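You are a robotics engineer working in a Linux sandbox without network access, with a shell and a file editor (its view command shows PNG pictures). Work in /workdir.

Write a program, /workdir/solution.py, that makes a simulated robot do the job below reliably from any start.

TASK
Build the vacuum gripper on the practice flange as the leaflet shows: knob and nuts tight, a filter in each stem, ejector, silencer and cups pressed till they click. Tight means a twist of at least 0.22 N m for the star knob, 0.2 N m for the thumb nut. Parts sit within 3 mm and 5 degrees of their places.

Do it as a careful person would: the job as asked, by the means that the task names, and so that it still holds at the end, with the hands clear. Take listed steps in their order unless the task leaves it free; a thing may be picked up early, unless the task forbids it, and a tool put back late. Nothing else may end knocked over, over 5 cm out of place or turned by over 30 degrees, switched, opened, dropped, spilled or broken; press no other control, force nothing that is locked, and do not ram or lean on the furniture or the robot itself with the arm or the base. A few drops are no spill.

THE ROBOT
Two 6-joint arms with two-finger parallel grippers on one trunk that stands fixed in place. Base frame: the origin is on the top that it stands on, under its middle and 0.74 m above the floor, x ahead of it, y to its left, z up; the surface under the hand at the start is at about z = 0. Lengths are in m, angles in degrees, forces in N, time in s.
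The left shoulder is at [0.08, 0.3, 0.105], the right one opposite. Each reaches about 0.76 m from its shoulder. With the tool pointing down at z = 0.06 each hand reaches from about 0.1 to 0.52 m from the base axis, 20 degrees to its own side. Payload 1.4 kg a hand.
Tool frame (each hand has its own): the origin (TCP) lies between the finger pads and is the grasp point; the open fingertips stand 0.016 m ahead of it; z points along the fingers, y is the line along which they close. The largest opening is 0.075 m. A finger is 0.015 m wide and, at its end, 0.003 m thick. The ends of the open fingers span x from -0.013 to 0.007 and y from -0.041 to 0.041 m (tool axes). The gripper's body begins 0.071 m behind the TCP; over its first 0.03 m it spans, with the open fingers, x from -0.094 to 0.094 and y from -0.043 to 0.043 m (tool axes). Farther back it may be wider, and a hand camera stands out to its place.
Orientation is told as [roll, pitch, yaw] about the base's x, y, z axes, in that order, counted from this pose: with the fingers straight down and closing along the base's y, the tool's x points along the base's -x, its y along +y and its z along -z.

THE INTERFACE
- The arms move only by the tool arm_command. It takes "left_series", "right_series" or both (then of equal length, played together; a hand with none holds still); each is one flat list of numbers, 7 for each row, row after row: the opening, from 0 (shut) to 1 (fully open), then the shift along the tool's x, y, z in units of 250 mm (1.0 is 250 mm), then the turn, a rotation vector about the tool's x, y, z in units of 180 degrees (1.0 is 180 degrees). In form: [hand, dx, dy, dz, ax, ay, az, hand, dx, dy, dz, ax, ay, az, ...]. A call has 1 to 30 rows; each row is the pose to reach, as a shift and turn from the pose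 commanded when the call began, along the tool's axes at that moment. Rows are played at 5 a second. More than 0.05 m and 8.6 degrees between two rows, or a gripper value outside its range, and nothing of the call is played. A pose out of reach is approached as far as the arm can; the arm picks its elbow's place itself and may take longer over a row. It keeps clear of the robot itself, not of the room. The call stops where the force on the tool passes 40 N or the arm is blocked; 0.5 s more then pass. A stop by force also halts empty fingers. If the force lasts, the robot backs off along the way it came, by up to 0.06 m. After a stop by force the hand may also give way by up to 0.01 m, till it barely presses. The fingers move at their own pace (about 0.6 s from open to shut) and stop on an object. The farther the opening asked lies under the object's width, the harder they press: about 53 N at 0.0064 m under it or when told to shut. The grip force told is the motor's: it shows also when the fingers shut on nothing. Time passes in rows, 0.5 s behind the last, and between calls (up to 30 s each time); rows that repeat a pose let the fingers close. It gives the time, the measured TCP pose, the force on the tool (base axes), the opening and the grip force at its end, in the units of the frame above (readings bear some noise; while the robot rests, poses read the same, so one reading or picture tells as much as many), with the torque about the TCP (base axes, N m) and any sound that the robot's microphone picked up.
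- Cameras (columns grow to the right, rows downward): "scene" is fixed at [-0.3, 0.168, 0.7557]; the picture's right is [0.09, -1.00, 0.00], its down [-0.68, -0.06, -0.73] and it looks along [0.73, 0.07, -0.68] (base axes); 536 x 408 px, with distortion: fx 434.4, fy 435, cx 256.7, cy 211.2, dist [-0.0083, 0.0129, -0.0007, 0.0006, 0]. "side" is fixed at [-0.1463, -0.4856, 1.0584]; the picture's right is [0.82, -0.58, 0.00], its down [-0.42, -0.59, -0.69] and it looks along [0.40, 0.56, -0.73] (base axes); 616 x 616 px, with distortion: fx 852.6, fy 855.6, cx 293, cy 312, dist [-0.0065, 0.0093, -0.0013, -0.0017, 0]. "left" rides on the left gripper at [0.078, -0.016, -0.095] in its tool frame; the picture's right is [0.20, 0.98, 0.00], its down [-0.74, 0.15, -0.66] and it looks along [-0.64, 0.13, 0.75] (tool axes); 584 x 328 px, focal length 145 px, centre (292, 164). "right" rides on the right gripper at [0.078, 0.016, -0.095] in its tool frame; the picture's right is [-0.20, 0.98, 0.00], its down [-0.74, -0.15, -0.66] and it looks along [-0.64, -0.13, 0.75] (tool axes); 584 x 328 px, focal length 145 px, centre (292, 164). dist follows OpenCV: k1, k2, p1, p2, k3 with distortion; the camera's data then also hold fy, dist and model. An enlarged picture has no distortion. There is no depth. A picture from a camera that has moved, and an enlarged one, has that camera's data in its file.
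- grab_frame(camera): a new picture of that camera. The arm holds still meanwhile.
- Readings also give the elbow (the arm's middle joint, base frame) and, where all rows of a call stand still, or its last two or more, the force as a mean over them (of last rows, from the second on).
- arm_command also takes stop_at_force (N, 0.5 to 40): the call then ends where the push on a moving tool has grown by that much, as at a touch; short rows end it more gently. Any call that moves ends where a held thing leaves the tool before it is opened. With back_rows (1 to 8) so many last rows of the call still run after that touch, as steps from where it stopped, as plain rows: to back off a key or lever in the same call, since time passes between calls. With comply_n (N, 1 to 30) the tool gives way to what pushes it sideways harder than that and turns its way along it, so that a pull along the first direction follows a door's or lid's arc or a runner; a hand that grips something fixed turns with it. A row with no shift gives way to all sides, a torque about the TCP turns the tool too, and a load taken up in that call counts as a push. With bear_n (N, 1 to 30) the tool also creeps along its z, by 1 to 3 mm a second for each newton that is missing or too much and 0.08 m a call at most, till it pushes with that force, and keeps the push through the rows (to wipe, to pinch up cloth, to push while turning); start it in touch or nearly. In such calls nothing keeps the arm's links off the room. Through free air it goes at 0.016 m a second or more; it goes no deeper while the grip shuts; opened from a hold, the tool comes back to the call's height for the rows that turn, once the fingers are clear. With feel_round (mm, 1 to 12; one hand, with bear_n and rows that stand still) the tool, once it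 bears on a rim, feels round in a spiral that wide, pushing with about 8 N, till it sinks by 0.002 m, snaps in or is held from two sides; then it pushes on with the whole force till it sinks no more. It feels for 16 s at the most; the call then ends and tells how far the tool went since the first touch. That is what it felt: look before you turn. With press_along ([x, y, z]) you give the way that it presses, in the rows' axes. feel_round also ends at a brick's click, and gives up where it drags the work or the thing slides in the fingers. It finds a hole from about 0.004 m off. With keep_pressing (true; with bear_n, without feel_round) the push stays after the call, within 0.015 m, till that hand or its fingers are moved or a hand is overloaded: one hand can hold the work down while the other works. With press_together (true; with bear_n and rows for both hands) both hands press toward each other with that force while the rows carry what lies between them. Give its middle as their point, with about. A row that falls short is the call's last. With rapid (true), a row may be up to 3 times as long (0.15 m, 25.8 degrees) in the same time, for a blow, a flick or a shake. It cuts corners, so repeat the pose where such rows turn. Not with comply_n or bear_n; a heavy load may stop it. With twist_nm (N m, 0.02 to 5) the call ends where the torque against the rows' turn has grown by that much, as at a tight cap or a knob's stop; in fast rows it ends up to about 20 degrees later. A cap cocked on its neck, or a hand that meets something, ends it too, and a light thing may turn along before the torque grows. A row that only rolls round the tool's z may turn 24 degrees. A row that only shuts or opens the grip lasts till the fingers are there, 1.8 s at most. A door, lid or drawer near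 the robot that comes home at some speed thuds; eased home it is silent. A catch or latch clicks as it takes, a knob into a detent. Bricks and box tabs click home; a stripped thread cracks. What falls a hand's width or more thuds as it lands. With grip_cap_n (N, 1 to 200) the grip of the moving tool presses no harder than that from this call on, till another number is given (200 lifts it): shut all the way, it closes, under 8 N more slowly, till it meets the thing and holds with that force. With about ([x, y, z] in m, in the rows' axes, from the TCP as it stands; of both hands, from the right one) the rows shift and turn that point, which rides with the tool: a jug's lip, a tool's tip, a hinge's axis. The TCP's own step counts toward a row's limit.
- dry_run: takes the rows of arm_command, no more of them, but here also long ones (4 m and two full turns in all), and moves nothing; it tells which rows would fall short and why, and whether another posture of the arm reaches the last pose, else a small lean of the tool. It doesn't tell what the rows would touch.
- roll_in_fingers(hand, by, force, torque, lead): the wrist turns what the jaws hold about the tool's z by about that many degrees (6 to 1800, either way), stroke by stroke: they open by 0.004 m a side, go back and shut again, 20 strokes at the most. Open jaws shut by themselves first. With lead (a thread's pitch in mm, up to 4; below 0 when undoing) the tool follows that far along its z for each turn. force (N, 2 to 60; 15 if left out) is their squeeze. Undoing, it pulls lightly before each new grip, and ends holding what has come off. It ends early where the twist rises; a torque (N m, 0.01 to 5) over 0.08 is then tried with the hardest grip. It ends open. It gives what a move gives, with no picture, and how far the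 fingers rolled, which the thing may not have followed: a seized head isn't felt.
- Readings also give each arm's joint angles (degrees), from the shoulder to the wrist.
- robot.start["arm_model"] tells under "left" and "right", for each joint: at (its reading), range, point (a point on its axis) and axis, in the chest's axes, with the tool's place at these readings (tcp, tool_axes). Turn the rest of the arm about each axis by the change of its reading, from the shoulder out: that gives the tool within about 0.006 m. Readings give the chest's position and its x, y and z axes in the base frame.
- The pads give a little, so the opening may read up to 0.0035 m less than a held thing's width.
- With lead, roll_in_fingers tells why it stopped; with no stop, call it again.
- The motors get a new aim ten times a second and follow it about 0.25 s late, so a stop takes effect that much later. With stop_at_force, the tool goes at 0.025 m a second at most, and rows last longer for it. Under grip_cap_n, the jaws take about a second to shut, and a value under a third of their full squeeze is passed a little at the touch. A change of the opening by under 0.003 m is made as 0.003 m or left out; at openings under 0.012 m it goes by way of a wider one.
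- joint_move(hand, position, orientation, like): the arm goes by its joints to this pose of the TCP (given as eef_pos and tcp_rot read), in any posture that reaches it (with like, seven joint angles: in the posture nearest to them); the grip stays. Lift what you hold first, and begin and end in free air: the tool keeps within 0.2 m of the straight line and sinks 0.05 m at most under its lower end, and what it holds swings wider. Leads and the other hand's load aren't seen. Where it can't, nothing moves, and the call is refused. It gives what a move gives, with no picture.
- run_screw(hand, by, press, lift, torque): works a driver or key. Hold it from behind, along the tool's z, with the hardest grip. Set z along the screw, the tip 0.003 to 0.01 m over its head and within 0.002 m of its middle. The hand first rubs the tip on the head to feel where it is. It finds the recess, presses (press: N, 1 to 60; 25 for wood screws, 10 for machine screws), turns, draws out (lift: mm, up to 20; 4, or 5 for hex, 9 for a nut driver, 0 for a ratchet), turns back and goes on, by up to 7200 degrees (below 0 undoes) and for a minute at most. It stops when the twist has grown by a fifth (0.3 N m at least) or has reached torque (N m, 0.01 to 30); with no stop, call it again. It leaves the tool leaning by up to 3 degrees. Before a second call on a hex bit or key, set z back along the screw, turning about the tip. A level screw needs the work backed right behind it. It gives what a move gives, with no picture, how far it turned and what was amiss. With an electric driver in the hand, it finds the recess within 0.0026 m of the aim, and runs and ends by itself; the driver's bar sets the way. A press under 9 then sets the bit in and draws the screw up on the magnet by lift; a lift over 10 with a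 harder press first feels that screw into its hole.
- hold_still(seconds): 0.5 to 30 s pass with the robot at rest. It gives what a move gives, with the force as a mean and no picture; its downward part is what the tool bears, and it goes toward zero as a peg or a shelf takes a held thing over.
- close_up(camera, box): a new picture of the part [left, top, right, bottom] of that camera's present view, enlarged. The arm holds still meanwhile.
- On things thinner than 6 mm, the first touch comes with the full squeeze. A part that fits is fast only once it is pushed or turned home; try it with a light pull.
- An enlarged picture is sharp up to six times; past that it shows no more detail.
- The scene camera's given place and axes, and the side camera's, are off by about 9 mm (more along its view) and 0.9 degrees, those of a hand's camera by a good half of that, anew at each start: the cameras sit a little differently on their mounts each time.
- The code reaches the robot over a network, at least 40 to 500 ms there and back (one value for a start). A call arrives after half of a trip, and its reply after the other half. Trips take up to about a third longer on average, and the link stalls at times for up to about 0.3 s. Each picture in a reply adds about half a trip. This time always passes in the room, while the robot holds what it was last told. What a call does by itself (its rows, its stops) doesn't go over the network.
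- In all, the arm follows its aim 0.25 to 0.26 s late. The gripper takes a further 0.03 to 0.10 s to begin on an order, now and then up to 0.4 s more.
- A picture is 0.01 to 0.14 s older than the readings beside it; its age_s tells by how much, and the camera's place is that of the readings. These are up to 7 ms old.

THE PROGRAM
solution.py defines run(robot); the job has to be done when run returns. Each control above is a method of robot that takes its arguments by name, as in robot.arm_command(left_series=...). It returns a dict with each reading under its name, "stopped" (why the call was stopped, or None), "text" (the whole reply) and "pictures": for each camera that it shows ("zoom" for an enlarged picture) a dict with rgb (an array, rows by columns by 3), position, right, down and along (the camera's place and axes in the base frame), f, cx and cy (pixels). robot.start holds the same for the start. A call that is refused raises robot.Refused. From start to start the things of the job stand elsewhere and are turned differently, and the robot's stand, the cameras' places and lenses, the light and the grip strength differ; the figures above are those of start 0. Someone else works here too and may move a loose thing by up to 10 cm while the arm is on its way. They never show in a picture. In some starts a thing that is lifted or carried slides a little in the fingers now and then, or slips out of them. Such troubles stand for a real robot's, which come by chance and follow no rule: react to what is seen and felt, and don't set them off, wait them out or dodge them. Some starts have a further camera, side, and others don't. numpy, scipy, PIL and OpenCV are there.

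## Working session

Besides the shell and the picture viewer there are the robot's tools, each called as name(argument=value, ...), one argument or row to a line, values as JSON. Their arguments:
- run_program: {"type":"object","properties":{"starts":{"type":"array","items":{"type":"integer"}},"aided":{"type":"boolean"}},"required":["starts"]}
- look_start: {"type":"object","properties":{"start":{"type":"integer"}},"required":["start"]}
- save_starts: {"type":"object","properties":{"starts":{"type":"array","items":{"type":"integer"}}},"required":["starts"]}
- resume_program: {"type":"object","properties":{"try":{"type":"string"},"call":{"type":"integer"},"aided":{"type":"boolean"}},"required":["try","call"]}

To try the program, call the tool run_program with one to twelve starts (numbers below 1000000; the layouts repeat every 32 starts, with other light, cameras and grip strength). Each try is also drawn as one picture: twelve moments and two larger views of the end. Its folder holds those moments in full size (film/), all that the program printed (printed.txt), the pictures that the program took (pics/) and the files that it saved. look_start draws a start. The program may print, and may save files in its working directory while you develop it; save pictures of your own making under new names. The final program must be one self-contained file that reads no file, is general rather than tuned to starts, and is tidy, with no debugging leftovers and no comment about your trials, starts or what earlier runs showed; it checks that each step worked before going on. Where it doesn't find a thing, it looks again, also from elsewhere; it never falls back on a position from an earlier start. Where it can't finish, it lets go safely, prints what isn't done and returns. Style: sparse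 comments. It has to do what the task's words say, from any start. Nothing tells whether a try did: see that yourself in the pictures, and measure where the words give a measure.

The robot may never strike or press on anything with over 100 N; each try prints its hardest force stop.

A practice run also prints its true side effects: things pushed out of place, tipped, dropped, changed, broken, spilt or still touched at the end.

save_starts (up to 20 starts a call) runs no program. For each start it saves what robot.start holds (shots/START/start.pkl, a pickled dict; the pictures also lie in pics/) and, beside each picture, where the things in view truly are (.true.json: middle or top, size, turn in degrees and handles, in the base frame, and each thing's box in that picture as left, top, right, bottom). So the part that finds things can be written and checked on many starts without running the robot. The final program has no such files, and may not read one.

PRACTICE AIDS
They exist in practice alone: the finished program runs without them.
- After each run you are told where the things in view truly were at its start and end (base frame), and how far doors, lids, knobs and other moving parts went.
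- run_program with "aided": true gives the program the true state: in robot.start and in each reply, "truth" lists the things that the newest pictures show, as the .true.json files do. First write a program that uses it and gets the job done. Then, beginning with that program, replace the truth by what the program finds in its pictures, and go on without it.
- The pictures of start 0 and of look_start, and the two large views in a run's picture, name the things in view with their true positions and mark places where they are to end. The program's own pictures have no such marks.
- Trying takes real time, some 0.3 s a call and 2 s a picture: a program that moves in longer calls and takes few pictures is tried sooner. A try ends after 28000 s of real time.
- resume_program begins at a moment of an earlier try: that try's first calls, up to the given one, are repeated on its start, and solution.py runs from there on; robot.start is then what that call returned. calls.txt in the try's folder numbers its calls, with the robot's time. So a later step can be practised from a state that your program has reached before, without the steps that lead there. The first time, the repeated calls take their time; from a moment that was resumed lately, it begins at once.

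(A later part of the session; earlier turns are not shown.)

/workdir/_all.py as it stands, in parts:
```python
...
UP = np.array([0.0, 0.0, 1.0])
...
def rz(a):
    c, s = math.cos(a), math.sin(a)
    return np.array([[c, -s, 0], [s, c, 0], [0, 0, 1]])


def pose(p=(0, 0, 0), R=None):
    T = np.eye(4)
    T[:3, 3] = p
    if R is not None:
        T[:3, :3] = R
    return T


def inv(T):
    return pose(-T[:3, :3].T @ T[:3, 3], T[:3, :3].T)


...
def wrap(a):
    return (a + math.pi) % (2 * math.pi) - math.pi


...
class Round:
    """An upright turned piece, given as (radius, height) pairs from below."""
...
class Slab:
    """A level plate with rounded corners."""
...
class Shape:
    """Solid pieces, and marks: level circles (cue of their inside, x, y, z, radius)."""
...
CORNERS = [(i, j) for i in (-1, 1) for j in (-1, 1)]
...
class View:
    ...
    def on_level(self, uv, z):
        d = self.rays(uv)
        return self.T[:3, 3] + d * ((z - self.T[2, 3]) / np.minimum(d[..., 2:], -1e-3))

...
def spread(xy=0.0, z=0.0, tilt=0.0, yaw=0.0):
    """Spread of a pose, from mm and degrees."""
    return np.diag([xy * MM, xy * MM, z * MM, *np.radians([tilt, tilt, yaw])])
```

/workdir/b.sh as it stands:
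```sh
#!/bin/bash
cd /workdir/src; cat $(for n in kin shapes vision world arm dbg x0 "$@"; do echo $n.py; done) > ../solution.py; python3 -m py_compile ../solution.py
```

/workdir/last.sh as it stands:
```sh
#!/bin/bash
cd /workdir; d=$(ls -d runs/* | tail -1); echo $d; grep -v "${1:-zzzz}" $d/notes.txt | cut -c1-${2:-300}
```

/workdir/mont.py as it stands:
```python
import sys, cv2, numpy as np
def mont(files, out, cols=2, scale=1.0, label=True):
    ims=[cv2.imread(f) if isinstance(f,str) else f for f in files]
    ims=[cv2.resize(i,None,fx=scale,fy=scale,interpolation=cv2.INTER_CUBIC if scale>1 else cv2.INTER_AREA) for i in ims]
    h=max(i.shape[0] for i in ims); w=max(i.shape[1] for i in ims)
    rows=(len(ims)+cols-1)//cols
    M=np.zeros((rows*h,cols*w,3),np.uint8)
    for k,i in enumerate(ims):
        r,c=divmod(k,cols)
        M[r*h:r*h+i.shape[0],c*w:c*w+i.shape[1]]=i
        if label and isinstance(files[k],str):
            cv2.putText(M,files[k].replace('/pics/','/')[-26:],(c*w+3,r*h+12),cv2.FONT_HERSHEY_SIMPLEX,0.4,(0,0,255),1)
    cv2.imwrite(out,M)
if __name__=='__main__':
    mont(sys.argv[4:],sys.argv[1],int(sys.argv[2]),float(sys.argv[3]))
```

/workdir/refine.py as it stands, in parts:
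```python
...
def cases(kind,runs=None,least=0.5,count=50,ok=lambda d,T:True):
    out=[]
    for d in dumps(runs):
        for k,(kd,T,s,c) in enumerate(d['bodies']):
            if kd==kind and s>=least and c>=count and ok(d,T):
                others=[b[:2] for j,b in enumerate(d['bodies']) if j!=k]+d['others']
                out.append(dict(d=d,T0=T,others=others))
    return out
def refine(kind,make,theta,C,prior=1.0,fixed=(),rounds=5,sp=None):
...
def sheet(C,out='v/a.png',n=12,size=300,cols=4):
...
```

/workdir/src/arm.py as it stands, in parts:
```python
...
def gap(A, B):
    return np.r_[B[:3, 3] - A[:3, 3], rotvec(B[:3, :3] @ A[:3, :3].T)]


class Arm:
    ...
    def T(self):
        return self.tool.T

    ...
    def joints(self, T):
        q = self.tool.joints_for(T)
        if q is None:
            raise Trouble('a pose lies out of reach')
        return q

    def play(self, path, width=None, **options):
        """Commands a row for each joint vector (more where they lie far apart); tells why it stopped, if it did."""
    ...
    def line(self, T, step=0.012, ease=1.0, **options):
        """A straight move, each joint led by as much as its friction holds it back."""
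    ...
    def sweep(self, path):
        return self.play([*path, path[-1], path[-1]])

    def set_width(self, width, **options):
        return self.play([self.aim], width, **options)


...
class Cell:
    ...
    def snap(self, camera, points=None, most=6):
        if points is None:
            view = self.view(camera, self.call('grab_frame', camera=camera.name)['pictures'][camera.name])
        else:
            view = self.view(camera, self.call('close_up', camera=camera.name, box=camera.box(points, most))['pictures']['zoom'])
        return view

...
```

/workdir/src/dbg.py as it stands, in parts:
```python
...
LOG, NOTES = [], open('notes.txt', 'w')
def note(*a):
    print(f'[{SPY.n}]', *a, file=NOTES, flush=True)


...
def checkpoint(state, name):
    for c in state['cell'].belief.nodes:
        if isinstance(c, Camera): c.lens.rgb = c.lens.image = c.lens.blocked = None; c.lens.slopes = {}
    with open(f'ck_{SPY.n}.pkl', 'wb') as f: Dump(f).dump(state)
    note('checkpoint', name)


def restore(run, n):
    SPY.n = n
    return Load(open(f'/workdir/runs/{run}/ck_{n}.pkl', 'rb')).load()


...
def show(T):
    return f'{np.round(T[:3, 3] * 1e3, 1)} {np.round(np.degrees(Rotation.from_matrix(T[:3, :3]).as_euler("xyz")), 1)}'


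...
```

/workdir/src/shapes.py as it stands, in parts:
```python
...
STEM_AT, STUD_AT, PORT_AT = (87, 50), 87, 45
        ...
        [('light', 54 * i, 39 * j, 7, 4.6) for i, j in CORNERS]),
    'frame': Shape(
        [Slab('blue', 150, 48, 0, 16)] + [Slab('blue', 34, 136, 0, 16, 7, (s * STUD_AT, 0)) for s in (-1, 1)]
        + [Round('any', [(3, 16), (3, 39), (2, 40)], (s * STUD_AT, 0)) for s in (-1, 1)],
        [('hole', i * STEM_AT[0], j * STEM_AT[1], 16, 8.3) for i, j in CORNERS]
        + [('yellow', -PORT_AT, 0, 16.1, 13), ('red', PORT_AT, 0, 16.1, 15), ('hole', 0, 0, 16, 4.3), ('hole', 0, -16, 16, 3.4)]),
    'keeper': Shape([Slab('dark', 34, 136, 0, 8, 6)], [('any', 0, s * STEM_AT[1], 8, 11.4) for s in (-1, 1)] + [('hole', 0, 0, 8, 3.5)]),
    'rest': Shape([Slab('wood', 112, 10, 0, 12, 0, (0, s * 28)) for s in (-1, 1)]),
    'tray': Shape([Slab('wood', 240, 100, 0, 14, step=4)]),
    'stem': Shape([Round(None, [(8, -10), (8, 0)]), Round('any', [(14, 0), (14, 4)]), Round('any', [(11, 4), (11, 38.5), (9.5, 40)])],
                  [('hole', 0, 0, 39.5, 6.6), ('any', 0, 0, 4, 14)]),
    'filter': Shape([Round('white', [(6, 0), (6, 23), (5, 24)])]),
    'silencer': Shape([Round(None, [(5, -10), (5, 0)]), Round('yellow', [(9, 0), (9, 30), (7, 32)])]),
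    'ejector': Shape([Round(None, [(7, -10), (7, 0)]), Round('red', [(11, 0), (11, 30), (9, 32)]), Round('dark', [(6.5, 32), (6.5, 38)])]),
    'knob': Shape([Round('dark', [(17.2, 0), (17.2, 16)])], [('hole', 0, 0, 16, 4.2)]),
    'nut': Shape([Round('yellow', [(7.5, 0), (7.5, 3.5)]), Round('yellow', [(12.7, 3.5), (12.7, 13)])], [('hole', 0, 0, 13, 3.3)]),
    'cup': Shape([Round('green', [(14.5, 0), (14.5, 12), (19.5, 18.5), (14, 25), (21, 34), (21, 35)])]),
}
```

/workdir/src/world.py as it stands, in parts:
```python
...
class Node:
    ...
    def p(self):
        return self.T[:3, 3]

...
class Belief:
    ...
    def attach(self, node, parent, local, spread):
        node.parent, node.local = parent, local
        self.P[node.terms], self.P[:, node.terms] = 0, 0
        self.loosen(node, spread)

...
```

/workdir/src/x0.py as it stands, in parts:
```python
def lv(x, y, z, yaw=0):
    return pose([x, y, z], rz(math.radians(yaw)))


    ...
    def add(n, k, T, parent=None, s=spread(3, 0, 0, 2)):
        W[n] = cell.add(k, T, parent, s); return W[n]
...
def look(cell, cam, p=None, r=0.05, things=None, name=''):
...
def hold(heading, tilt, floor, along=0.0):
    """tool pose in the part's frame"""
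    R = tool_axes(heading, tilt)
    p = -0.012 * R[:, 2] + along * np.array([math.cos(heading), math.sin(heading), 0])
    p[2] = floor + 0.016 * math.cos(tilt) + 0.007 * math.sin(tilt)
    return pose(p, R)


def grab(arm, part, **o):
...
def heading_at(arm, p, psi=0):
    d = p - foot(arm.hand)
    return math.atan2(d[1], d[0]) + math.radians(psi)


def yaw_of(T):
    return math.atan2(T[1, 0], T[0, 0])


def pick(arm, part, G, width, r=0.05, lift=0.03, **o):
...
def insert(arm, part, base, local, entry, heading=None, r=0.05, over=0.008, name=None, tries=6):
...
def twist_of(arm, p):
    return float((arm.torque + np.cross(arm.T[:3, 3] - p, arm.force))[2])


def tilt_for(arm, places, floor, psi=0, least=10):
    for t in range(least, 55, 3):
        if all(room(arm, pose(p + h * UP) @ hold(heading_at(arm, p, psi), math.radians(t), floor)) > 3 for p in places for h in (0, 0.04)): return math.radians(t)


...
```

View /workdir/v/a.png

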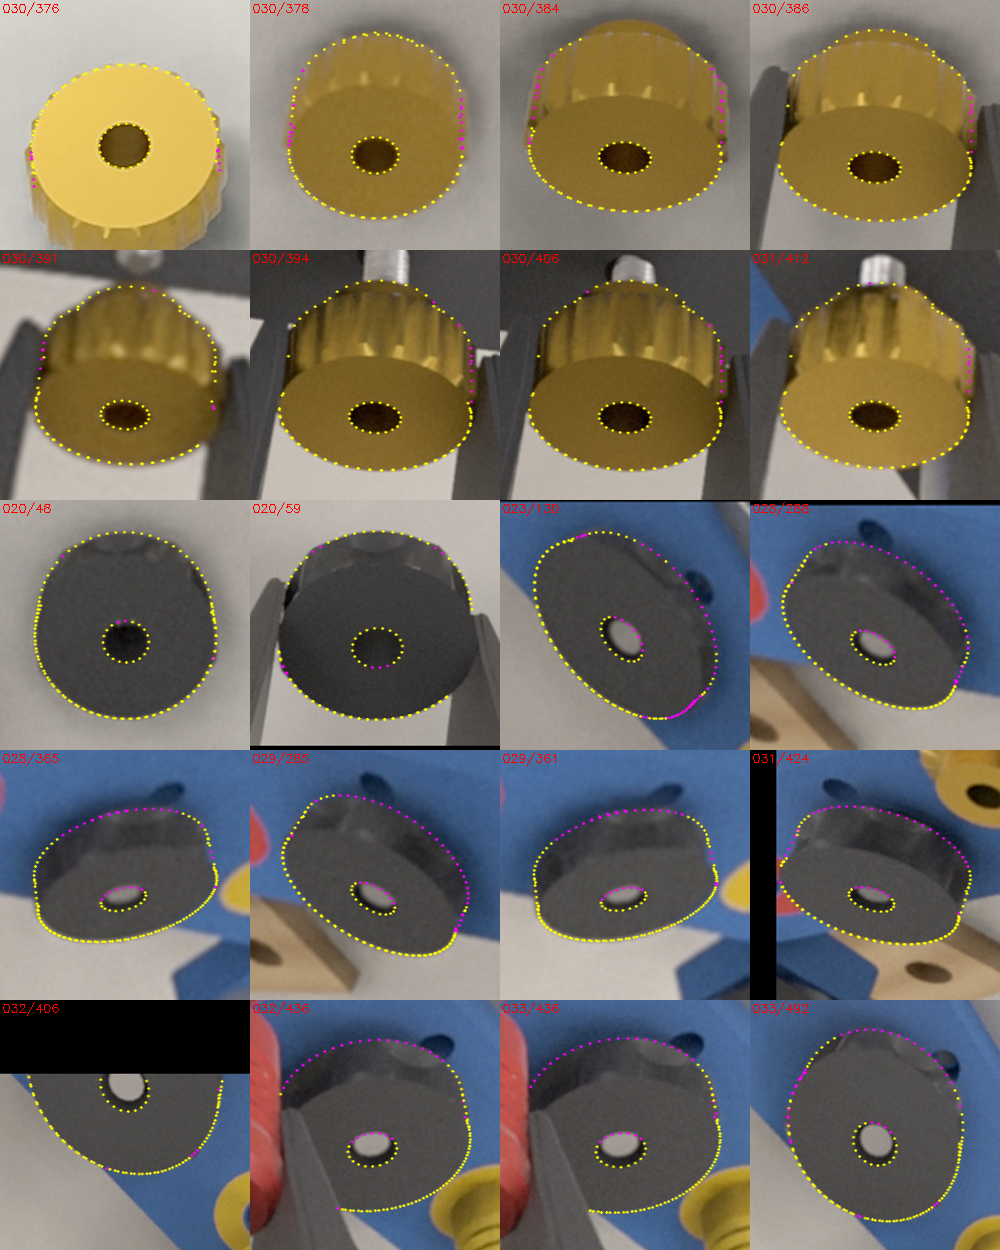

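```bash
cd /workdir && rm -f v/*.png; python3 - <<'EOF'
from refine import *
ims=[]
def go(kind,make,th,C,n=4,**k):
    refine(kind,make,th,C,rounds=7,**k); sheet(C,size=300,n=n,out='v/t.png'); ims.append(cv2.imread('v/t.png'))
near=lambda d,T: np.linalg.norm(d['T'][:3,3]-T[:3,3])/d['f'][0]<0.00045
go('stem',lambda rc,hc,r,h1,rt,rh,hh: Shape([Round(None,[(8,-10),(8,0)]),Round('any',[(rc,0),(rc,hc)]),Round('any',[(r,hc),(r,h1),(rt,40)])],[('hole',0,0,hh,rh),('any',0,0,hc,rc)]),
   dict(rc=14,hc=4,r=11,h1=38.5,rt=9.5,rh=6.6,hh=39.5),cases('stem',['023','028','030','031','032'],0.6,70,near),8)
go('filter',lambda r,h1,rt,h,r0,h0: Shape([Round('white',[(r0,0),(r,h0),(r,h1),(rt,h)])]),dict(r=6,h1=23,rt=5,h=24,r0=5.5,h0=1),cases('filter',['032','034','035'],0.6,20,near),4)
go('silencer',lambda r,h1,rt,h: Shape([Round(None,[(5,-10),(5,0)]),Round('yellow',[(r,0),(r,h1),(rt,h)])]),dict(r=9,h1=30,rt=7,h=32),cases('silencer',['032'],0.5,30,lambda d,T:d['n']<410),4)
go('ejector',lambda r,h1,rt,h,rn,hn: Shape([Round(None,[(7,-10),(7,0)]),Round('red',[(r,0),(r,h1),(rt,h)]),Round('dark',[(rn,h),(rn,hn-1),(rn-1,hn)])]),dict(r=11,h1=30,rt=9,h=32,rn=6.5,hn=39),cases('ejector',['032','033'],0.5,30,lambda d,T:d['n']<440),4)
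cv2.imwrite('v/a.png',np.vstack([np.pad(i,((0,0),(0,1200-i.shape[1]),(0,0))) for i in ims]))
EOF
```

```text
stem 62 pics, support 0.83 rc=14.07±0.01 hc=3.99±0.01 r=11.00±0.01 h1=38.80±0.02 rt=9.99±0.04 rh=6.31±0.01 hh=39.30±0.02
filter 24 pics, support 0.96 r=5.98±0.01 h1=23.49±0.10 rt=5.99±0.02 h=23.62±0.10 r0=6.00±0.04 h0=0.00±0.07
silencer 9 pics, support 0.93 r=8.99±0.02 h1=29.75±0.09 rt=8.68±0.04 h=30.10±0.10
ejector 12 pics, support 0.84 r=11.01±0.02 h1=29.15±0.08 rt=9.22±0.05 h=31.33±0.11 rn=6.43±0.02 hn=37.82±0.10
```

View /workdir/v/a.png

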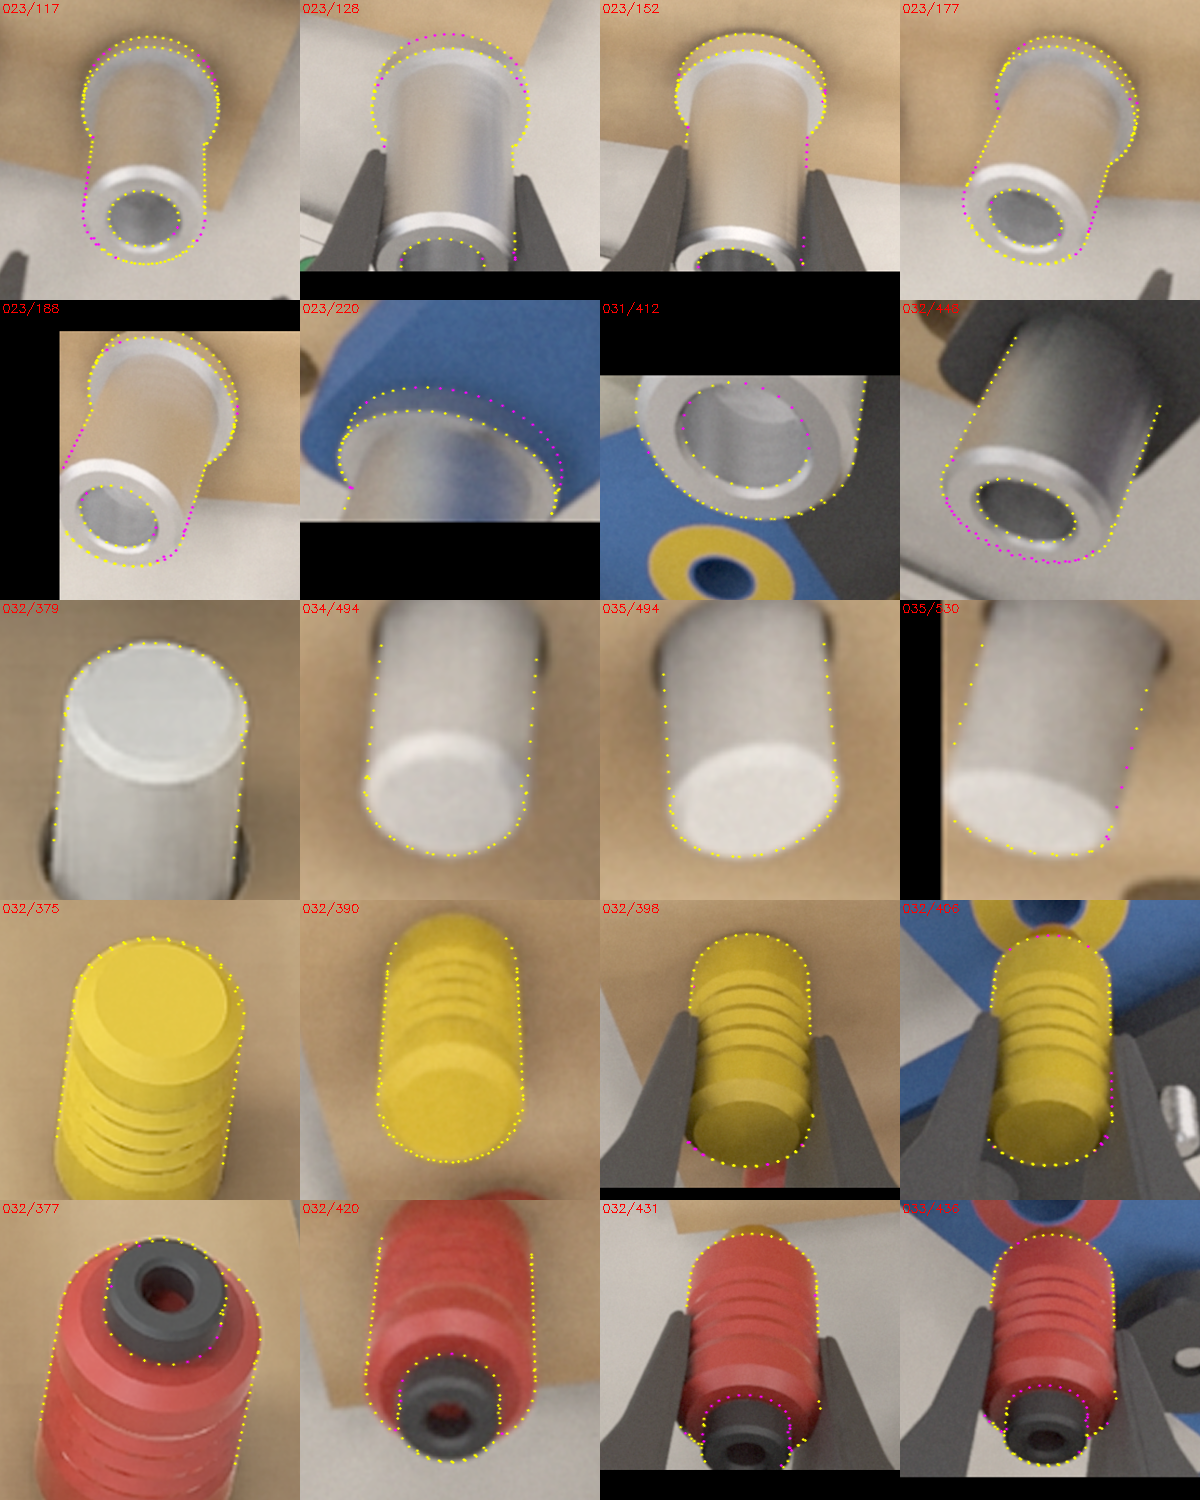

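```bash
cd /workdir && rm -f v/*.png; python3 - <<'EOF'
from refine import *
ims=[]
def go(kind,make,th,C,n=4,**k):
    refine(kind,make,th,C,rounds=6,**k); sheet(C,size=330,n=n,out='v/t.png'); ims.append(cv2.imread('v/t.png'))
near=lambda d,T: np.linalg.norm(d['T'][:3,3]-T[:3,3])/d['f'][0]<0.0007
go('cup',lambda r0,h0,r1,h1,r2,h2,r3,h3,r4,h4,r5,h5: Shape([Round('green',[(r0,0),(r0,h0),(r1,h1),(r2,h2),(r3,h3),(r4,h4),(r5,h5),(r5,35)])]),
   dict(r0=14.5,h0=12,r1=18.5,h1=16.5,r2=19.3,h2=18.5,r3=18.5,h3=20.5,r4=14.5,h4=25,r5=21,h5=34),cases('cup',['032','034','035'],0.6,50,lambda d,T:near(d,T) and (d['run'][:3],d['n']) not in [('035',527),('035',530),('035',532),('034',554),('034',557)]),4,fixed=('h1','h3'))
go('keeper',lambda w,l,c,rh,rs,y: Shape([Slab('dark',w,l,0,8,c)],[('any',0,s*y,8,rh) for s in (-1,1)]+[('hole',0,0,8,rs)]),dict(w=34,l=136,c=6,rh=11.4,rs=3.5,y=50),cases('keeper',['028','029'],0.6,100,near),4,fixed=('y',))
go('frame',lambda w,wb,l,c,rs,hs,rh,ry,rr,rc,rd,py,pr: Shape([Slab('blue',150,w,0,16)]+[Slab('blue',wb,l,0,16,c,(s*87,0)) for s in (-1,1)]+[Round('any',[(3,16),(3,hs-1),(rs,hs)],(s*87,0)) for s in (-1,1)],
   [('hole',i*87,j*50,16,rh) for i,j in CORNERS]+[('yellow',-45,0,16.1,ry),('red',45,0,16.1,rr),('hole',0,0,16,rc),('hole',0,-16,16,rd),('blue',-45,0,16.1,py),('blue',45,0,16.1,pr)]),
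   dict(w=48,wb=34,l=136,c=7,rs=2,hs=40,rh=8.3,ry=13,rr=15,rc=4.3,rd=3.4,py=6.2,pr=8.2),cases('frame',['020','022','023','024','028','030','032'],0.7,100,near),4)
go('flange',lambda l,w,hp,r1,h1,r2,h2,r3,h3,hs,hd,sx,sy,sh,sr: Shape([Slab('dark',l,w,0,hp),Round('light',[(r1,hp),(r1,h1),(r2,h2)]),Round('any',[(r3,h3),(r3,42)]),Round('any',[(4,42),(4,hs-1),(3,hs)]),Round('any',[(3,42),(3,hd-2),(1.5,hd)],(0,-16))],[('light',sx*i,sy*j,sh,sr) for i,j in CORNERS]),
   dict(l=130,w=100,hp=6,r1=34,h1=17,r2=28,h2=30,r3=31.5,h3=34,hs=72,hd=54,sx=54,sy=39,sh=7,sr=4.6),cases('flange',None,0.55,100,near),4,prior=2)
cv2.imwrite('v/a.png',np.vstack([np.pad(i,((0,0),(0,1320-i.shape[1]),(0,0))) for i in ims]))
EOF
```

```text
cup 13 pics, support 0.96 r0=14.88±0.03 h0=12.00±1.00 r1=19.05±0.03 r2=20.03±0.03 h2=18.80±0.05 r3=19.97±0.03 r4=12.83±0.74 h4=26.81±0.69 r5=21.56±0.03 h5=34.94±0.02
keeper 22 pics, support 0.82 w=33.61±0.04 l=135.27±0.08 c=5.90±0.07 rh=11.39±0.02 rs=3.33±0.03
frame 20 pics, support 0.96 w=48.00±0.03 wb=33.87±0.04 l=135.66±0.10 c=8.12±0.10 rs=2.32±0.04 hs=39.77±0.07 rh=8.19±0.03 ry=12.91±0.02 rr=15.04±0.01 rc=4.54±0.20 rd=3.32±0.03 py=6.20±0.03 pr=8.20±0.02
flange 13 pics, support 0.94 l=128.06±0.30 w=99.91±0.17 hp=6.93±0.12 r1=34.28±0.07 h1=18.43±0.19 r2=28.77±1.91 h2=30.38±1.98 r3=31.44±0.06 h3=33.03±0.12 hs=71.71±0.42 hd=54.00±2.00 sx=53.99±0.17 sy=39.25±0.08 sh=9.31±0.17 sr=4.63±0.02
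```

View /workdir/v/a.png

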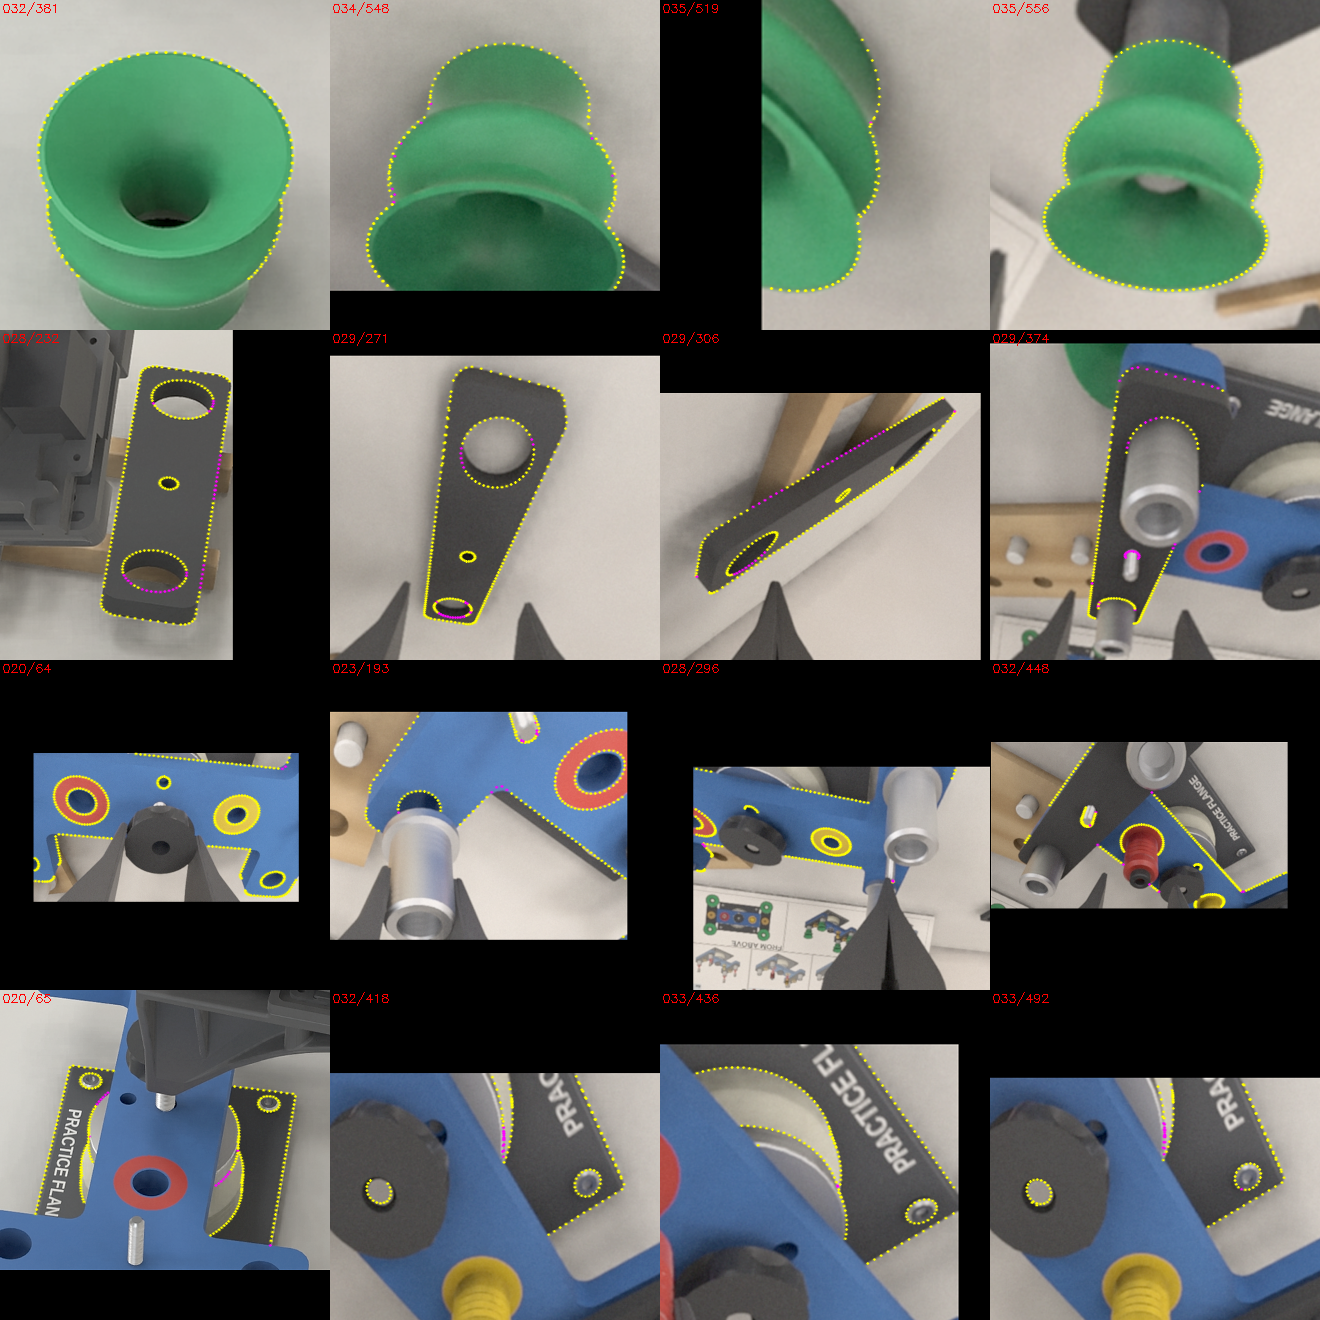

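```bash
cd /workdir && python3 - <<'EOF'
s=open('src/shapes.py').read()
a=s.index("    'frame': Shape(")
s=s[:a]+"""    'frame': Shape(
        [Slab('blue', 150, 48, 0, 16)] + [Slab('blue', 34, 136, 0, 16, 8, (s * STUD_AT, 0)) for s in (-1, 1)]
        + [Round('any', [(3, 16), (3, 39.2), (2.3, 40)], (s * STUD_AT, 0)) for s in (-1, 1)],
        [('hole', i * STEM_AT[0], j * STEM_AT[1], 16, 8.2) for i, j in CORNERS]
        + [('yellow', -PORT_AT, 0, 16.1, 13), ('blue', -PORT_AT, 0, 16.1, 6.2), ('red', PORT_AT, 0, 16.1, 15),
           ('blue', PORT_AT, 0, 16.1, 8.2), ('hole', 0, 0, 16, 4.3), ('hole', 0, -16, 16, 3.3)]),
    'keeper': Shape([Slab('dark', 33.8, 135.7, 0, 8, 6)], [('any', 0, s * STEM_AT[1], 8, 11.4) for s in (-1, 1)] + [('hole', 0, 0, 8, 3.3)]),
    'rest': Shape([Slab('wood', 112, 10, 0, 12, 0, (0, s * 28)) for s in (-1, 1)]),
    'tray': Shape([Slab('wood', 240, 100, 0, 14, step=4)]),
    'stem': Shape([Round(None, [(8, -10), (8, 0)]), Round('any', [(14, 0), (14, 4)]), Round('any', [(11, 4), (11, 38.8), (9.9, 40)])],
                  [('hole', 0, 0, 39.3, 6.35), ('any', 0, 0, 4, 14)]),
    'filter': Shape([Round('white', [(6, 0), (6, 23.4), (5.3, 24)])]),
    'silencer': Shape([Round(None, [(6, -10), (6, 0)]), Round('yellow', [(9, 0), (9, 29.8), (7, 32)])]),
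    'ejector': Shape([Round(None, [(8, -10), (8, 0)]), Round('red', [(11, 0), (11, 29.3), (9, 31.5)]),
                      Round('dark', [(6.4, 31.5), (6.4, 36.8), (5.4, 37.8)])]),
    'knob': Shape([Round('dark', [(10, 0), (10, 6)]), Round('dark', [(17.1, 6), (17.1, 16)])], [('hole', 0, 0, 16, 4.3)]),
    'nut': Shape([Round('yellow', [(8.1, 0), (8.1, 6)]), Round('yellow', [(12.1, 6), (12.6, 7), (12.6, 15), (12.1, 16)])], [('hole', 0, 0, 16, 3.3)]),
    'cup': Shape([Round('green', [(14.9, 0), (14.9, 12), (19, 16.5), (20, 18.5), (19.8, 20.5), (13.5, 26.5), (21.5, 34.5), (21.5, 35)])]),
}
"""
open('src/shapes.py','w').write(s)
EOF
cat > src/e2.py <<'EOF'


def turn_pose(arm, S, L, heading, z):
    y = L[1, :3]
    return pose(S[:3, 3] + z * UP, rz(heading + math.pi / 2 - math.atan2(y[1], y[0]))) @ inv(L)


def main(robot):
    W = restore('029_start0', 374)
    cell = W['cell']; L = cell.arms[0]; side = cell.fixed[0]; fr = W['frame']
    v = cell.snap(side); p = v.on_level(np.array([232., 510.]), 0.008); note(p)
    n2 = W['nut2'] = cell.add('nut', lv(p[0], p[1], 0), None, spread(3, 0, 0, 0))
    look(cell, side, n2.p, 0.05, [n2])
    local = pose([-0.087, 0, 0.028])
    dest = (fr.T @ local)[:3, 3]
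    t = tilt_for(L, [n2.p, dest], 0.005, 0, 16); note('tilt', math.degrees(t), dest)
    pick(L, n2, hold(heading_at(L, n2.p, 0) - yaw_of(n2.T), t, 0.004), 0.045, 0.03)
    checkpoint(W, 'held')
    G = insert(L, n2, fr, local, 0.012, heading_at(L, dest, 70), 0.035, 0.0, None, 3)
    checkpoint(W, 'on')
    rel = lambda: inv(fr.T @ local) @ n2.T
    h0 = heading_at(L, n2.p)
    P = lambda psi, z: turn_pose(L, fr.T @ local, n2.local, h0 + math.radians(psi), z)
    z = rel()[2, 3]; psi = 70
    for k in range(4):
        while psi > -80:
            path = [L.joints(P(a, z - 0.003)) for a in (*np.linspace(psi, psi - 50, 8)[1:], psi - 50)]
            psi -= 50
            st = L.play(path); z = rel()[2, 3]
            note(psi, st, show(rel()), L.force, 'twist %.2f' % twist_of(L, n2.p), L.width, LOG[-1][3].get('heard'))
        z = rel()[2, 3]
        L.line(P(psi, z)); L.set_width(0.034)
        Lc = n2.local; cell.belief.attach(n2, fr, inv(fr.T) @ n2.T, spread(0.5, 1, 1, 0))
        P = lambda psi, z: turn_pose(L, fr.T @ local, Lc, h0 + math.radians(psi), z)
        L.sweep([L.joints(P(a, z)) for a in np.linspace(psi, 70, 21)]); psi = 70
        L.line(P(psi, z)); look(cell, L.camera, n2.p, 0.05); note('free', show(rel()), gap(L.T, P(psi, z))[:3] * 1e3)
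        grab(L, n2)
        P = lambda psi, z: turn_pose(L, fr.T @ local, n2.local, h0 + math.radians(psi), z)
    checkpoint(W, 'strokes')
EOF
./b.sh e2
```

```text
(no output)
```

resume_program(
  try="029_start0",
  call=374,
  aided=false,
)

```text
start 0: the program ran to its end; ended at 854 s after 61 calls; force stops 0; side effects: vg nut1 is still touched; picture: runs/036_start0/film.png
truly, at the start (base frame, m): gripper frame middle [0.612, 0.511, 0.02], turned -167.0 degrees; cup stem middle [0.458, 0.109, 0.029], turned -120.0 degrees; filter middle [0.414, 0.134, 0.016], turned -120.0 degrees; cup stem middle [0.434, 0.067, 0.029], turned -120.0 degrees; filter middle [0.39, 0.092, 0.016], turned -120.0 degrees; cup stem middle [0.41, 0.026, 0.029], turned -120.0 degrees; filter middle [0.367, 0.05, 0.016], turned -120.0 degrees; cup stem middle [0.386, -0.016, 0.029], turned -120.0 degrees; filter middle [0.343, 0.009, 0.016], turned -120.0 degrees; keeper plate middle [0.754, 0.437, 0.016], turned -47.0 degrees; keeper plate middle [0.803, 0.384, 0.016], turned -47.0 degrees; star knob middle [0.214, 0.264, 0.008], turned -124.0 degrees; suction cup middle [0.334, 0.231, 0.018], turned -146.0 degrees; suction cup middle [0.301, 0.128, 0.018], turned -155.0 degrees; suction cup middle [0.226, 0.064, 0.018], turned -155.0 degrees; suction cup middle [0.169, -0.046, 0.018], turned -143.0 degrees
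truly, at the end (base frame, m): gripper frame middle [0.451, 0.26, 0.062], turned -135.0 degrees; cup stem middle [0.478, 0.356, 0.073], turned -86.0 degrees; filter middle [0.414, 0.134, 0.016], turned -120.0 degrees; cup stem middle [0.549, 0.286, 0.073], turned -90.0 degrees; filter middle [0.39, 0.092, 0.016], turned -120.0 degrees; cup stem middle [0.425, 0.163, 0.073], turned -102.0 degrees; filter middle [0.367, 0.05, 0.016], turned -120.0 degrees; cup stem middle [0.355, 0.234, 0.073], turned -88.0 degrees; filter middle [0.343, 0.009, 0.016], turned -120.0 degrees; keeper plate middle [0.513, 0.32, 0.066], turned -135.0 degrees; keeper plate middle [0.389, 0.199, 0.066], turned -135.0 degrees; star knob middle [0.451, 0.26, 0.066], turned -148.0 degrees; suction cup middle [0.334, 0.231, 0.018], turned -146.0 degrees; suction cup middle [0.301, 0.128, 0.018], turned -155.0 degrees; suction cup middle [0.226, 0.064, 0.018], turned -155.0 degrees; suction cup middle [0.169, -0.046, 0.018], turned -143.0 degrees
calls 435 real 200
```

```bash
cd /workdir && ./last.sh zzz 200; d=$(ls -d runs/* | tail -1);  rm -f v/*.png; python3 mont.py v/a.png 3 0.55 $(ls $d/fits/* | tail -6)
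```

```text
runs/036_start0
[375] [0.14 0.06 0.01]
[376] look  side [('nut', 0.89, 132)] x2 0.1
[376] tilt 16.0 [0.51 0.32 0.07]
[378] look  left [('cup', 0.96, 79), ('nut', 0.97, 140)] x2 4.3
[380] look  left [('nut', 0.75, 134)] x2 1.2
[384] look  left [('nut', 0.79, 118)] x2 0.9
[384] gap [ 1.33 -0.07  0.05] [ 0.3  0.7 -0.2]
[385] grabbed nut width 0.0248 force 52.8 [ 0.6  0.  21.6] [180.  -16.1 180. ]
[386] look  left [('nut', 0.81, 97)] x2 1.5
[387] lifted [ 0.3 -0.6 -1. ] 0.0248
[389] look  left [('cup', 0.73, 22), ('nut', 0.84, 97)] x2 5.3
[389] [ 1.9  0.1 21.8] [ 179.9  -16.1 -180. ]
[389] checkpoint held
[391] look  left [('frame', 0.95, 178), ('flange', 1.0, 9), ('keeper', 0.56, 179), ('knob', 0.7, 33), ('stem', 0.58, 101)] x2 6.1
[394] look  left [('frame', 0.78, 40), ('keeper', 0.45, 87), ('stem', 0.74, 57), ('stem', 0.87, 45), ('nut', 0.94, 98)] x2 7.3
[397] try [ 0.6 -0.3 17. ] [   0.1   -0.2 -152.5] -> [-0.6  0.6  5.2] [  -0.3   -0.2 -152.4] [1.9 0.7 4.6]
[398] push -4 [-1.3  0.1  4.2] [  -0.6   -0.2 -152.4] [ 1.4 -0.5  5.6] [0.09 0.34 0.  ]
[399] look  left [('frame', 0.94, 36), ('keeper', 0.41, 88), ('stem', 0.89, 18), ('stem', 0.93, 43), ('nut', 0.91, 98)] x2 3.8
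[399] [-0.6 -0.5  5.4] [  -0.5   -0.1 -152.4] None
[399] checkpoint on
[400] 20 None [-1.3 -0.3  5.1] [ -0.   -0.1 158.4] [-1.  -0.1  2.3] twist 0.01 0.0248 None
[401] -30 None [-0.6 -0.3  5. ] [  0.3  -0.  108.3] [-0.2  0.6  1.3] twist 0.04 0.0248 None
[402] -80 None [-0.1 -1.   4.5] [ 0.   0.6 58.3] [-1.3 -1.3  0.6] twist 0.03 0.0248 None
[407] look  left [('frame', 0.98, 84), ('keeper', 0.46, 126), ('stem', 0.86, 36), ('stem', 0.93, 100), ('nut', 0.93, 117)] x2 6.0
[407] free [-0.9 -1.1  4.6] [-0.8 -0.1 57.6] [ 0.34 -0.8   0.59]
[408] grabbed nut width 0.0248 force 53.1 [ 1.   0.  20.9] [180.  -16.7 180. ]
[409] 20 None [-1.7  0.2  4.4] [  0.2  -0.4 158.4] [ 0.8 -0.1  1.6] twist -0.01 0.0248 None
[410] -30 None [-1.4 -0.1  4.3] [  0.3   0.  108.4] [1.5 0.5 1.6] twist 0.03 0.0248 None
[411] -80 None [-0.4 -0.9  4.2] [ 0.1  0.3 58.2] [-0.3 -0.8  0.9] twist 0.05 0.0248 None
[416] look  left [('frame', 0.98, 91), ('keeper', 0.46, 126), ('stem', 0.8, 35), ('stem', 0.9, 101), ('nut', 0.9, 116)] x2 3.2
[416] free [-0.6 -0.8  4.4] [-0.7 -0.2 57.4] [ 0.72 -0.89 -1.23]
[417] grabbed nut width 0.0248 force 53.0 [ 1.4  0.  21.8] [180.  -17.2 180. ]
[418] 20 None [-1.9 -1.   3.6] [  0.2  -0.  158.5] [-0.9 -0.2  0.3] twist 0.04 0.0248 None
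[419] -30 None [-0.7 -0.6  3.5] [  0.3   0.1 108.5] [-0.3  1.3  0.5] twist 0.02 0.0248 None
[420] -80 None [-0.7 -1.6  3.4] [-0.2  0.6 58. ] [-1.6 -1.3  0.5] twist 0.05 0.0248 None
[425] look  left [('frame', 0.99, 89), ('keeper', 0.51, 119), ('stem', 0.84, 32), ('stem', 0.92, 101), ('nut', 0.93, 116)] x2 4.3
[425] free [-0.9 -1.   3.8] [-0.5  0.  57.8] [ 0.24  0.68 -1.1 ]
[426] grabbed nut width 0.0248 force 52.9 [ 0.2  0.  22.7] [180.  -17.6 180. ]
[427] 20 None [-1.6 -0.6  3.5] [  0.2  -0.2 158.3] [-1.3  0.9  1.5] twist -0.01 0.0248 None
[428] -30 None [-1.2 -0.8  3.2] [  0.2   0.3 108.1] [-0.7 -0.6 -0.6] twist 0.04 0.0248 None
[429] -80 None [-0.8 -1.5  3.3] [ 0.2  0.5 58.4] [ 0.3 -0.7 -0.1] twist 0.01 0.0248 None
[434] look  left [('frame', 0.99, 91), ('keeper', 0.51, 121), ('stem', 0.81, 32), ('stem', 0.89, 101), ('nut', 0.97, 116)] x2 1.8
[434] free [-0.7 -0.9  3.5] [-0.7 -0.1 57.6] [ 0.14 -0.2  -1.28]
[435] grabbed nut width 0.0248 force 53.2 [-0.1  0.  23.4] [180.  -18.1 180. ]
[435] checkpoint strokes
```

View /workdir/v/a.png

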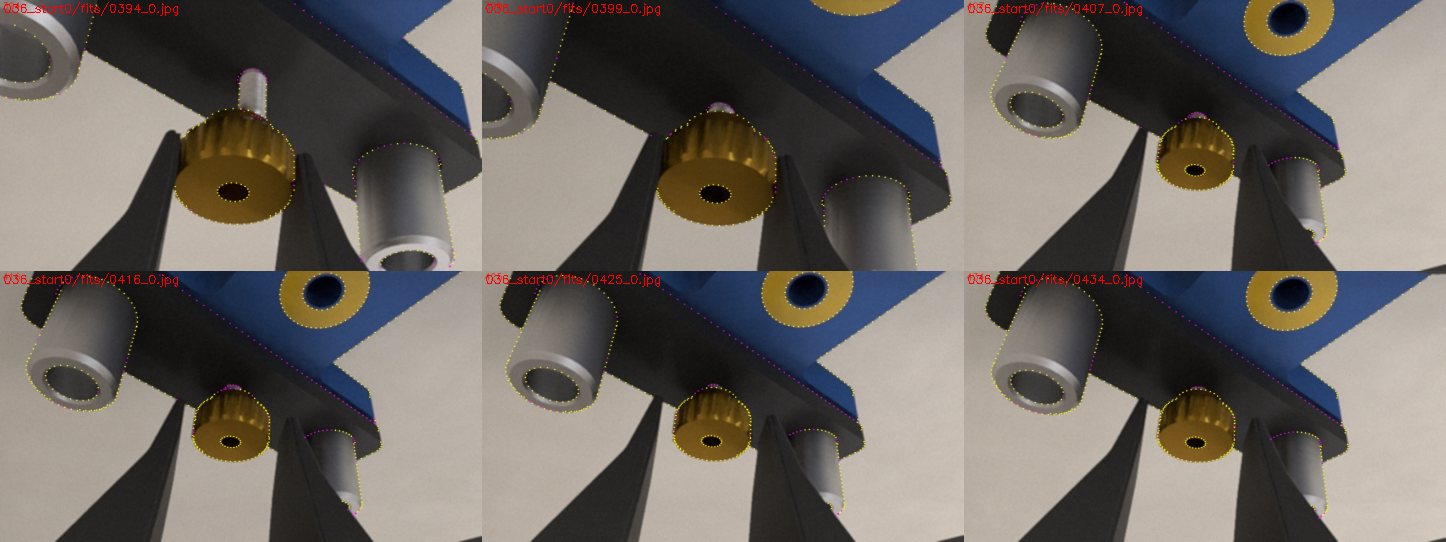

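```bash
cd /workdir && cat > src/e2.py <<'EOF'


def turn_pose(arm, S, L, heading, z):
    y = L[1, :3]
    return pose(S[:3, 3] + z * UP, rz(heading + math.pi / 2 - math.atan2(y[1], y[0]))) @ inv(L)


def main(robot):
    W = restore('036_start0', 435)
    cell = W['cell']; L = cell.arms[0]; side = cell.fixed[0]; fr = W['frame']; n2 = W['nut2']
    local = pose([-0.087, 0, 0.028])
    rel = lambda: inv(fr.T @ local) @ n2.T
    h0 = heading_at(L, n2.p)
    H = inv(hold(0, math.radians(16), 0.004))
    P = lambda psi, z: turn_pose(L, fr.T @ local, H, h0 + math.radians(psi), z)
    z = 0.0033; psi = 70
    def now():
        y = L.T[:3, 1]; return math.degrees(wrap(math.atan2(y[1], y[0]) - math.pi / 2 - h0))
    for k in range(12):
        t0 = time.time()
        st = L.play([L.joints(P(a, z - 0.001)) for a in (*np.linspace(psi, -80, 21)[1:], -80)], twist_nm=0.25)
        note(now(), st, show(rel()), L.force, 'twist %.2f' % twist_of(L, n2.p), L.width, LOG[-1][3].get('heard'), 'clock', LOG[-1][3]['clock'], 'real %.1f' % (time.time() - t0))
        if st or twist_of(L, n2.p) > 0.2: break
        z -= 0.00042; psi = -80
        L.set_width(0.034)
        L.sweep([L.joints(P(a, z)) for a in np.linspace(psi, 70, 21)]); psi = 70
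        L.set_width(0)
    checkpoint(W, 'seat')
    psi = now()
    if psi < -20:
        L.set_width(0.034); L.sweep([L.joints(P(a, z)) for a in np.linspace(psi, 70, 21)]); psi = 70; L.set_width(0)
    for k in range(22):
        psi -= 4
        st = L.play([L.joints(P(psi, 0))] * 3)
        note(psi, '%.1f' % now(), st, show(rel()), L.force, 'twist %.2f' % twist_of(L, n2.p), L.width, LOG[-1][3].get('heard'))
        if st or LOG[-1][3].get('heard'): break
    L.set_width(0.034); look(cell, L.camera, n2.p, 0.04)
EOF
./b.sh e2; (top -b -d 5 -n 60 | grep -A4 "PID USER" | grep -v "PID USER" > /tmp/top.txt &)
```

```text
(no output)
```

resume_program(
  try="036_start0",
  call=435,
  aided=false,
)

```text
start 0: the program ran to its end; ended at 1017 s after 68 calls; force stops 0; side effects: none; picture: runs/037_start0/film.png
truly, at the start (base frame, m): gripper frame middle [0.612, 0.511, 0.02], turned -167.0 degrees; cup stem middle [0.458, 0.109, 0.029], turned -120.0 degrees; filter middle [0.414, 0.134, 0.016], turned -120.0 degrees; cup stem middle [0.434, 0.067, 0.029], turned -120.0 degrees; filter middle [0.39, 0.092, 0.016], turned -120.0 degrees; cup stem middle [0.41, 0.026, 0.029], turned -120.0 degrees; filter middle [0.367, 0.05, 0.016], turned -120.0 degrees; cup stem middle [0.386, -0.016, 0.029], turned -120.0 degrees; filter middle [0.343, 0.009, 0.016], turned -120.0 degrees; keeper plate middle [0.754, 0.437, 0.016], turned -47.0 degrees; keeper plate middle [0.803, 0.384, 0.016], turned -47.0 degrees; star knob middle [0.214, 0.264, 0.008], turned -124.0 degrees; suction cup middle [0.334, 0.231, 0.018], turned -146.0 degrees; suction cup middle [0.301, 0.128, 0.018], turned -155.0 degrees; suction cup middle [0.226, 0.064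, 0.018], turned -155.0 degrees; suction cup middle [0.169, -0.046, 0.018], turned -143.0 degrees
truly, at the end (base frame, m): gripper frame middle [0.451, 0.26, 0.062], turned -135.0 degrees; cup stem middle [0.478, 0.356, 0.073], turned -86.0 degrees; filter middle [0.414, 0.134, 0.016], turned -120.0 degrees; cup stem middle [0.549, 0.286, 0.073], turned -90.0 degrees; filter middle [0.39, 0.092, 0.016], turned -120.0 degrees; cup stem middle [0.425, 0.163, 0.073], turned -102.0 degrees; filter middle [0.367, 0.05, 0.016], turned -120.0 degrees; cup stem middle [0.355, 0.234, 0.073], turned -88.0 degrees; filter middle [0.343, 0.009, 0.016], turned -120.0 degrees; keeper plate middle [0.513, 0.321, 0.066], turned -135.0 degrees; keeper plate middle [0.389, 0.199, 0.066], turned -135.0 degrees; star knob middle [0.451, 0.26, 0.066], turned -147.0 degrees; suction cup middle [0.334, 0.231, 0.018], turned -146.0 degrees; suction cup middle [0.301, 0.128, 0.018], turned -155.0 degrees; suction cup middle [0.226, 0.064, 0.018], turned -155.0 degrees; suction cup middle [0.169, -0.046, 0.018], turned -143.0 degrees
calls 503 real 333
```

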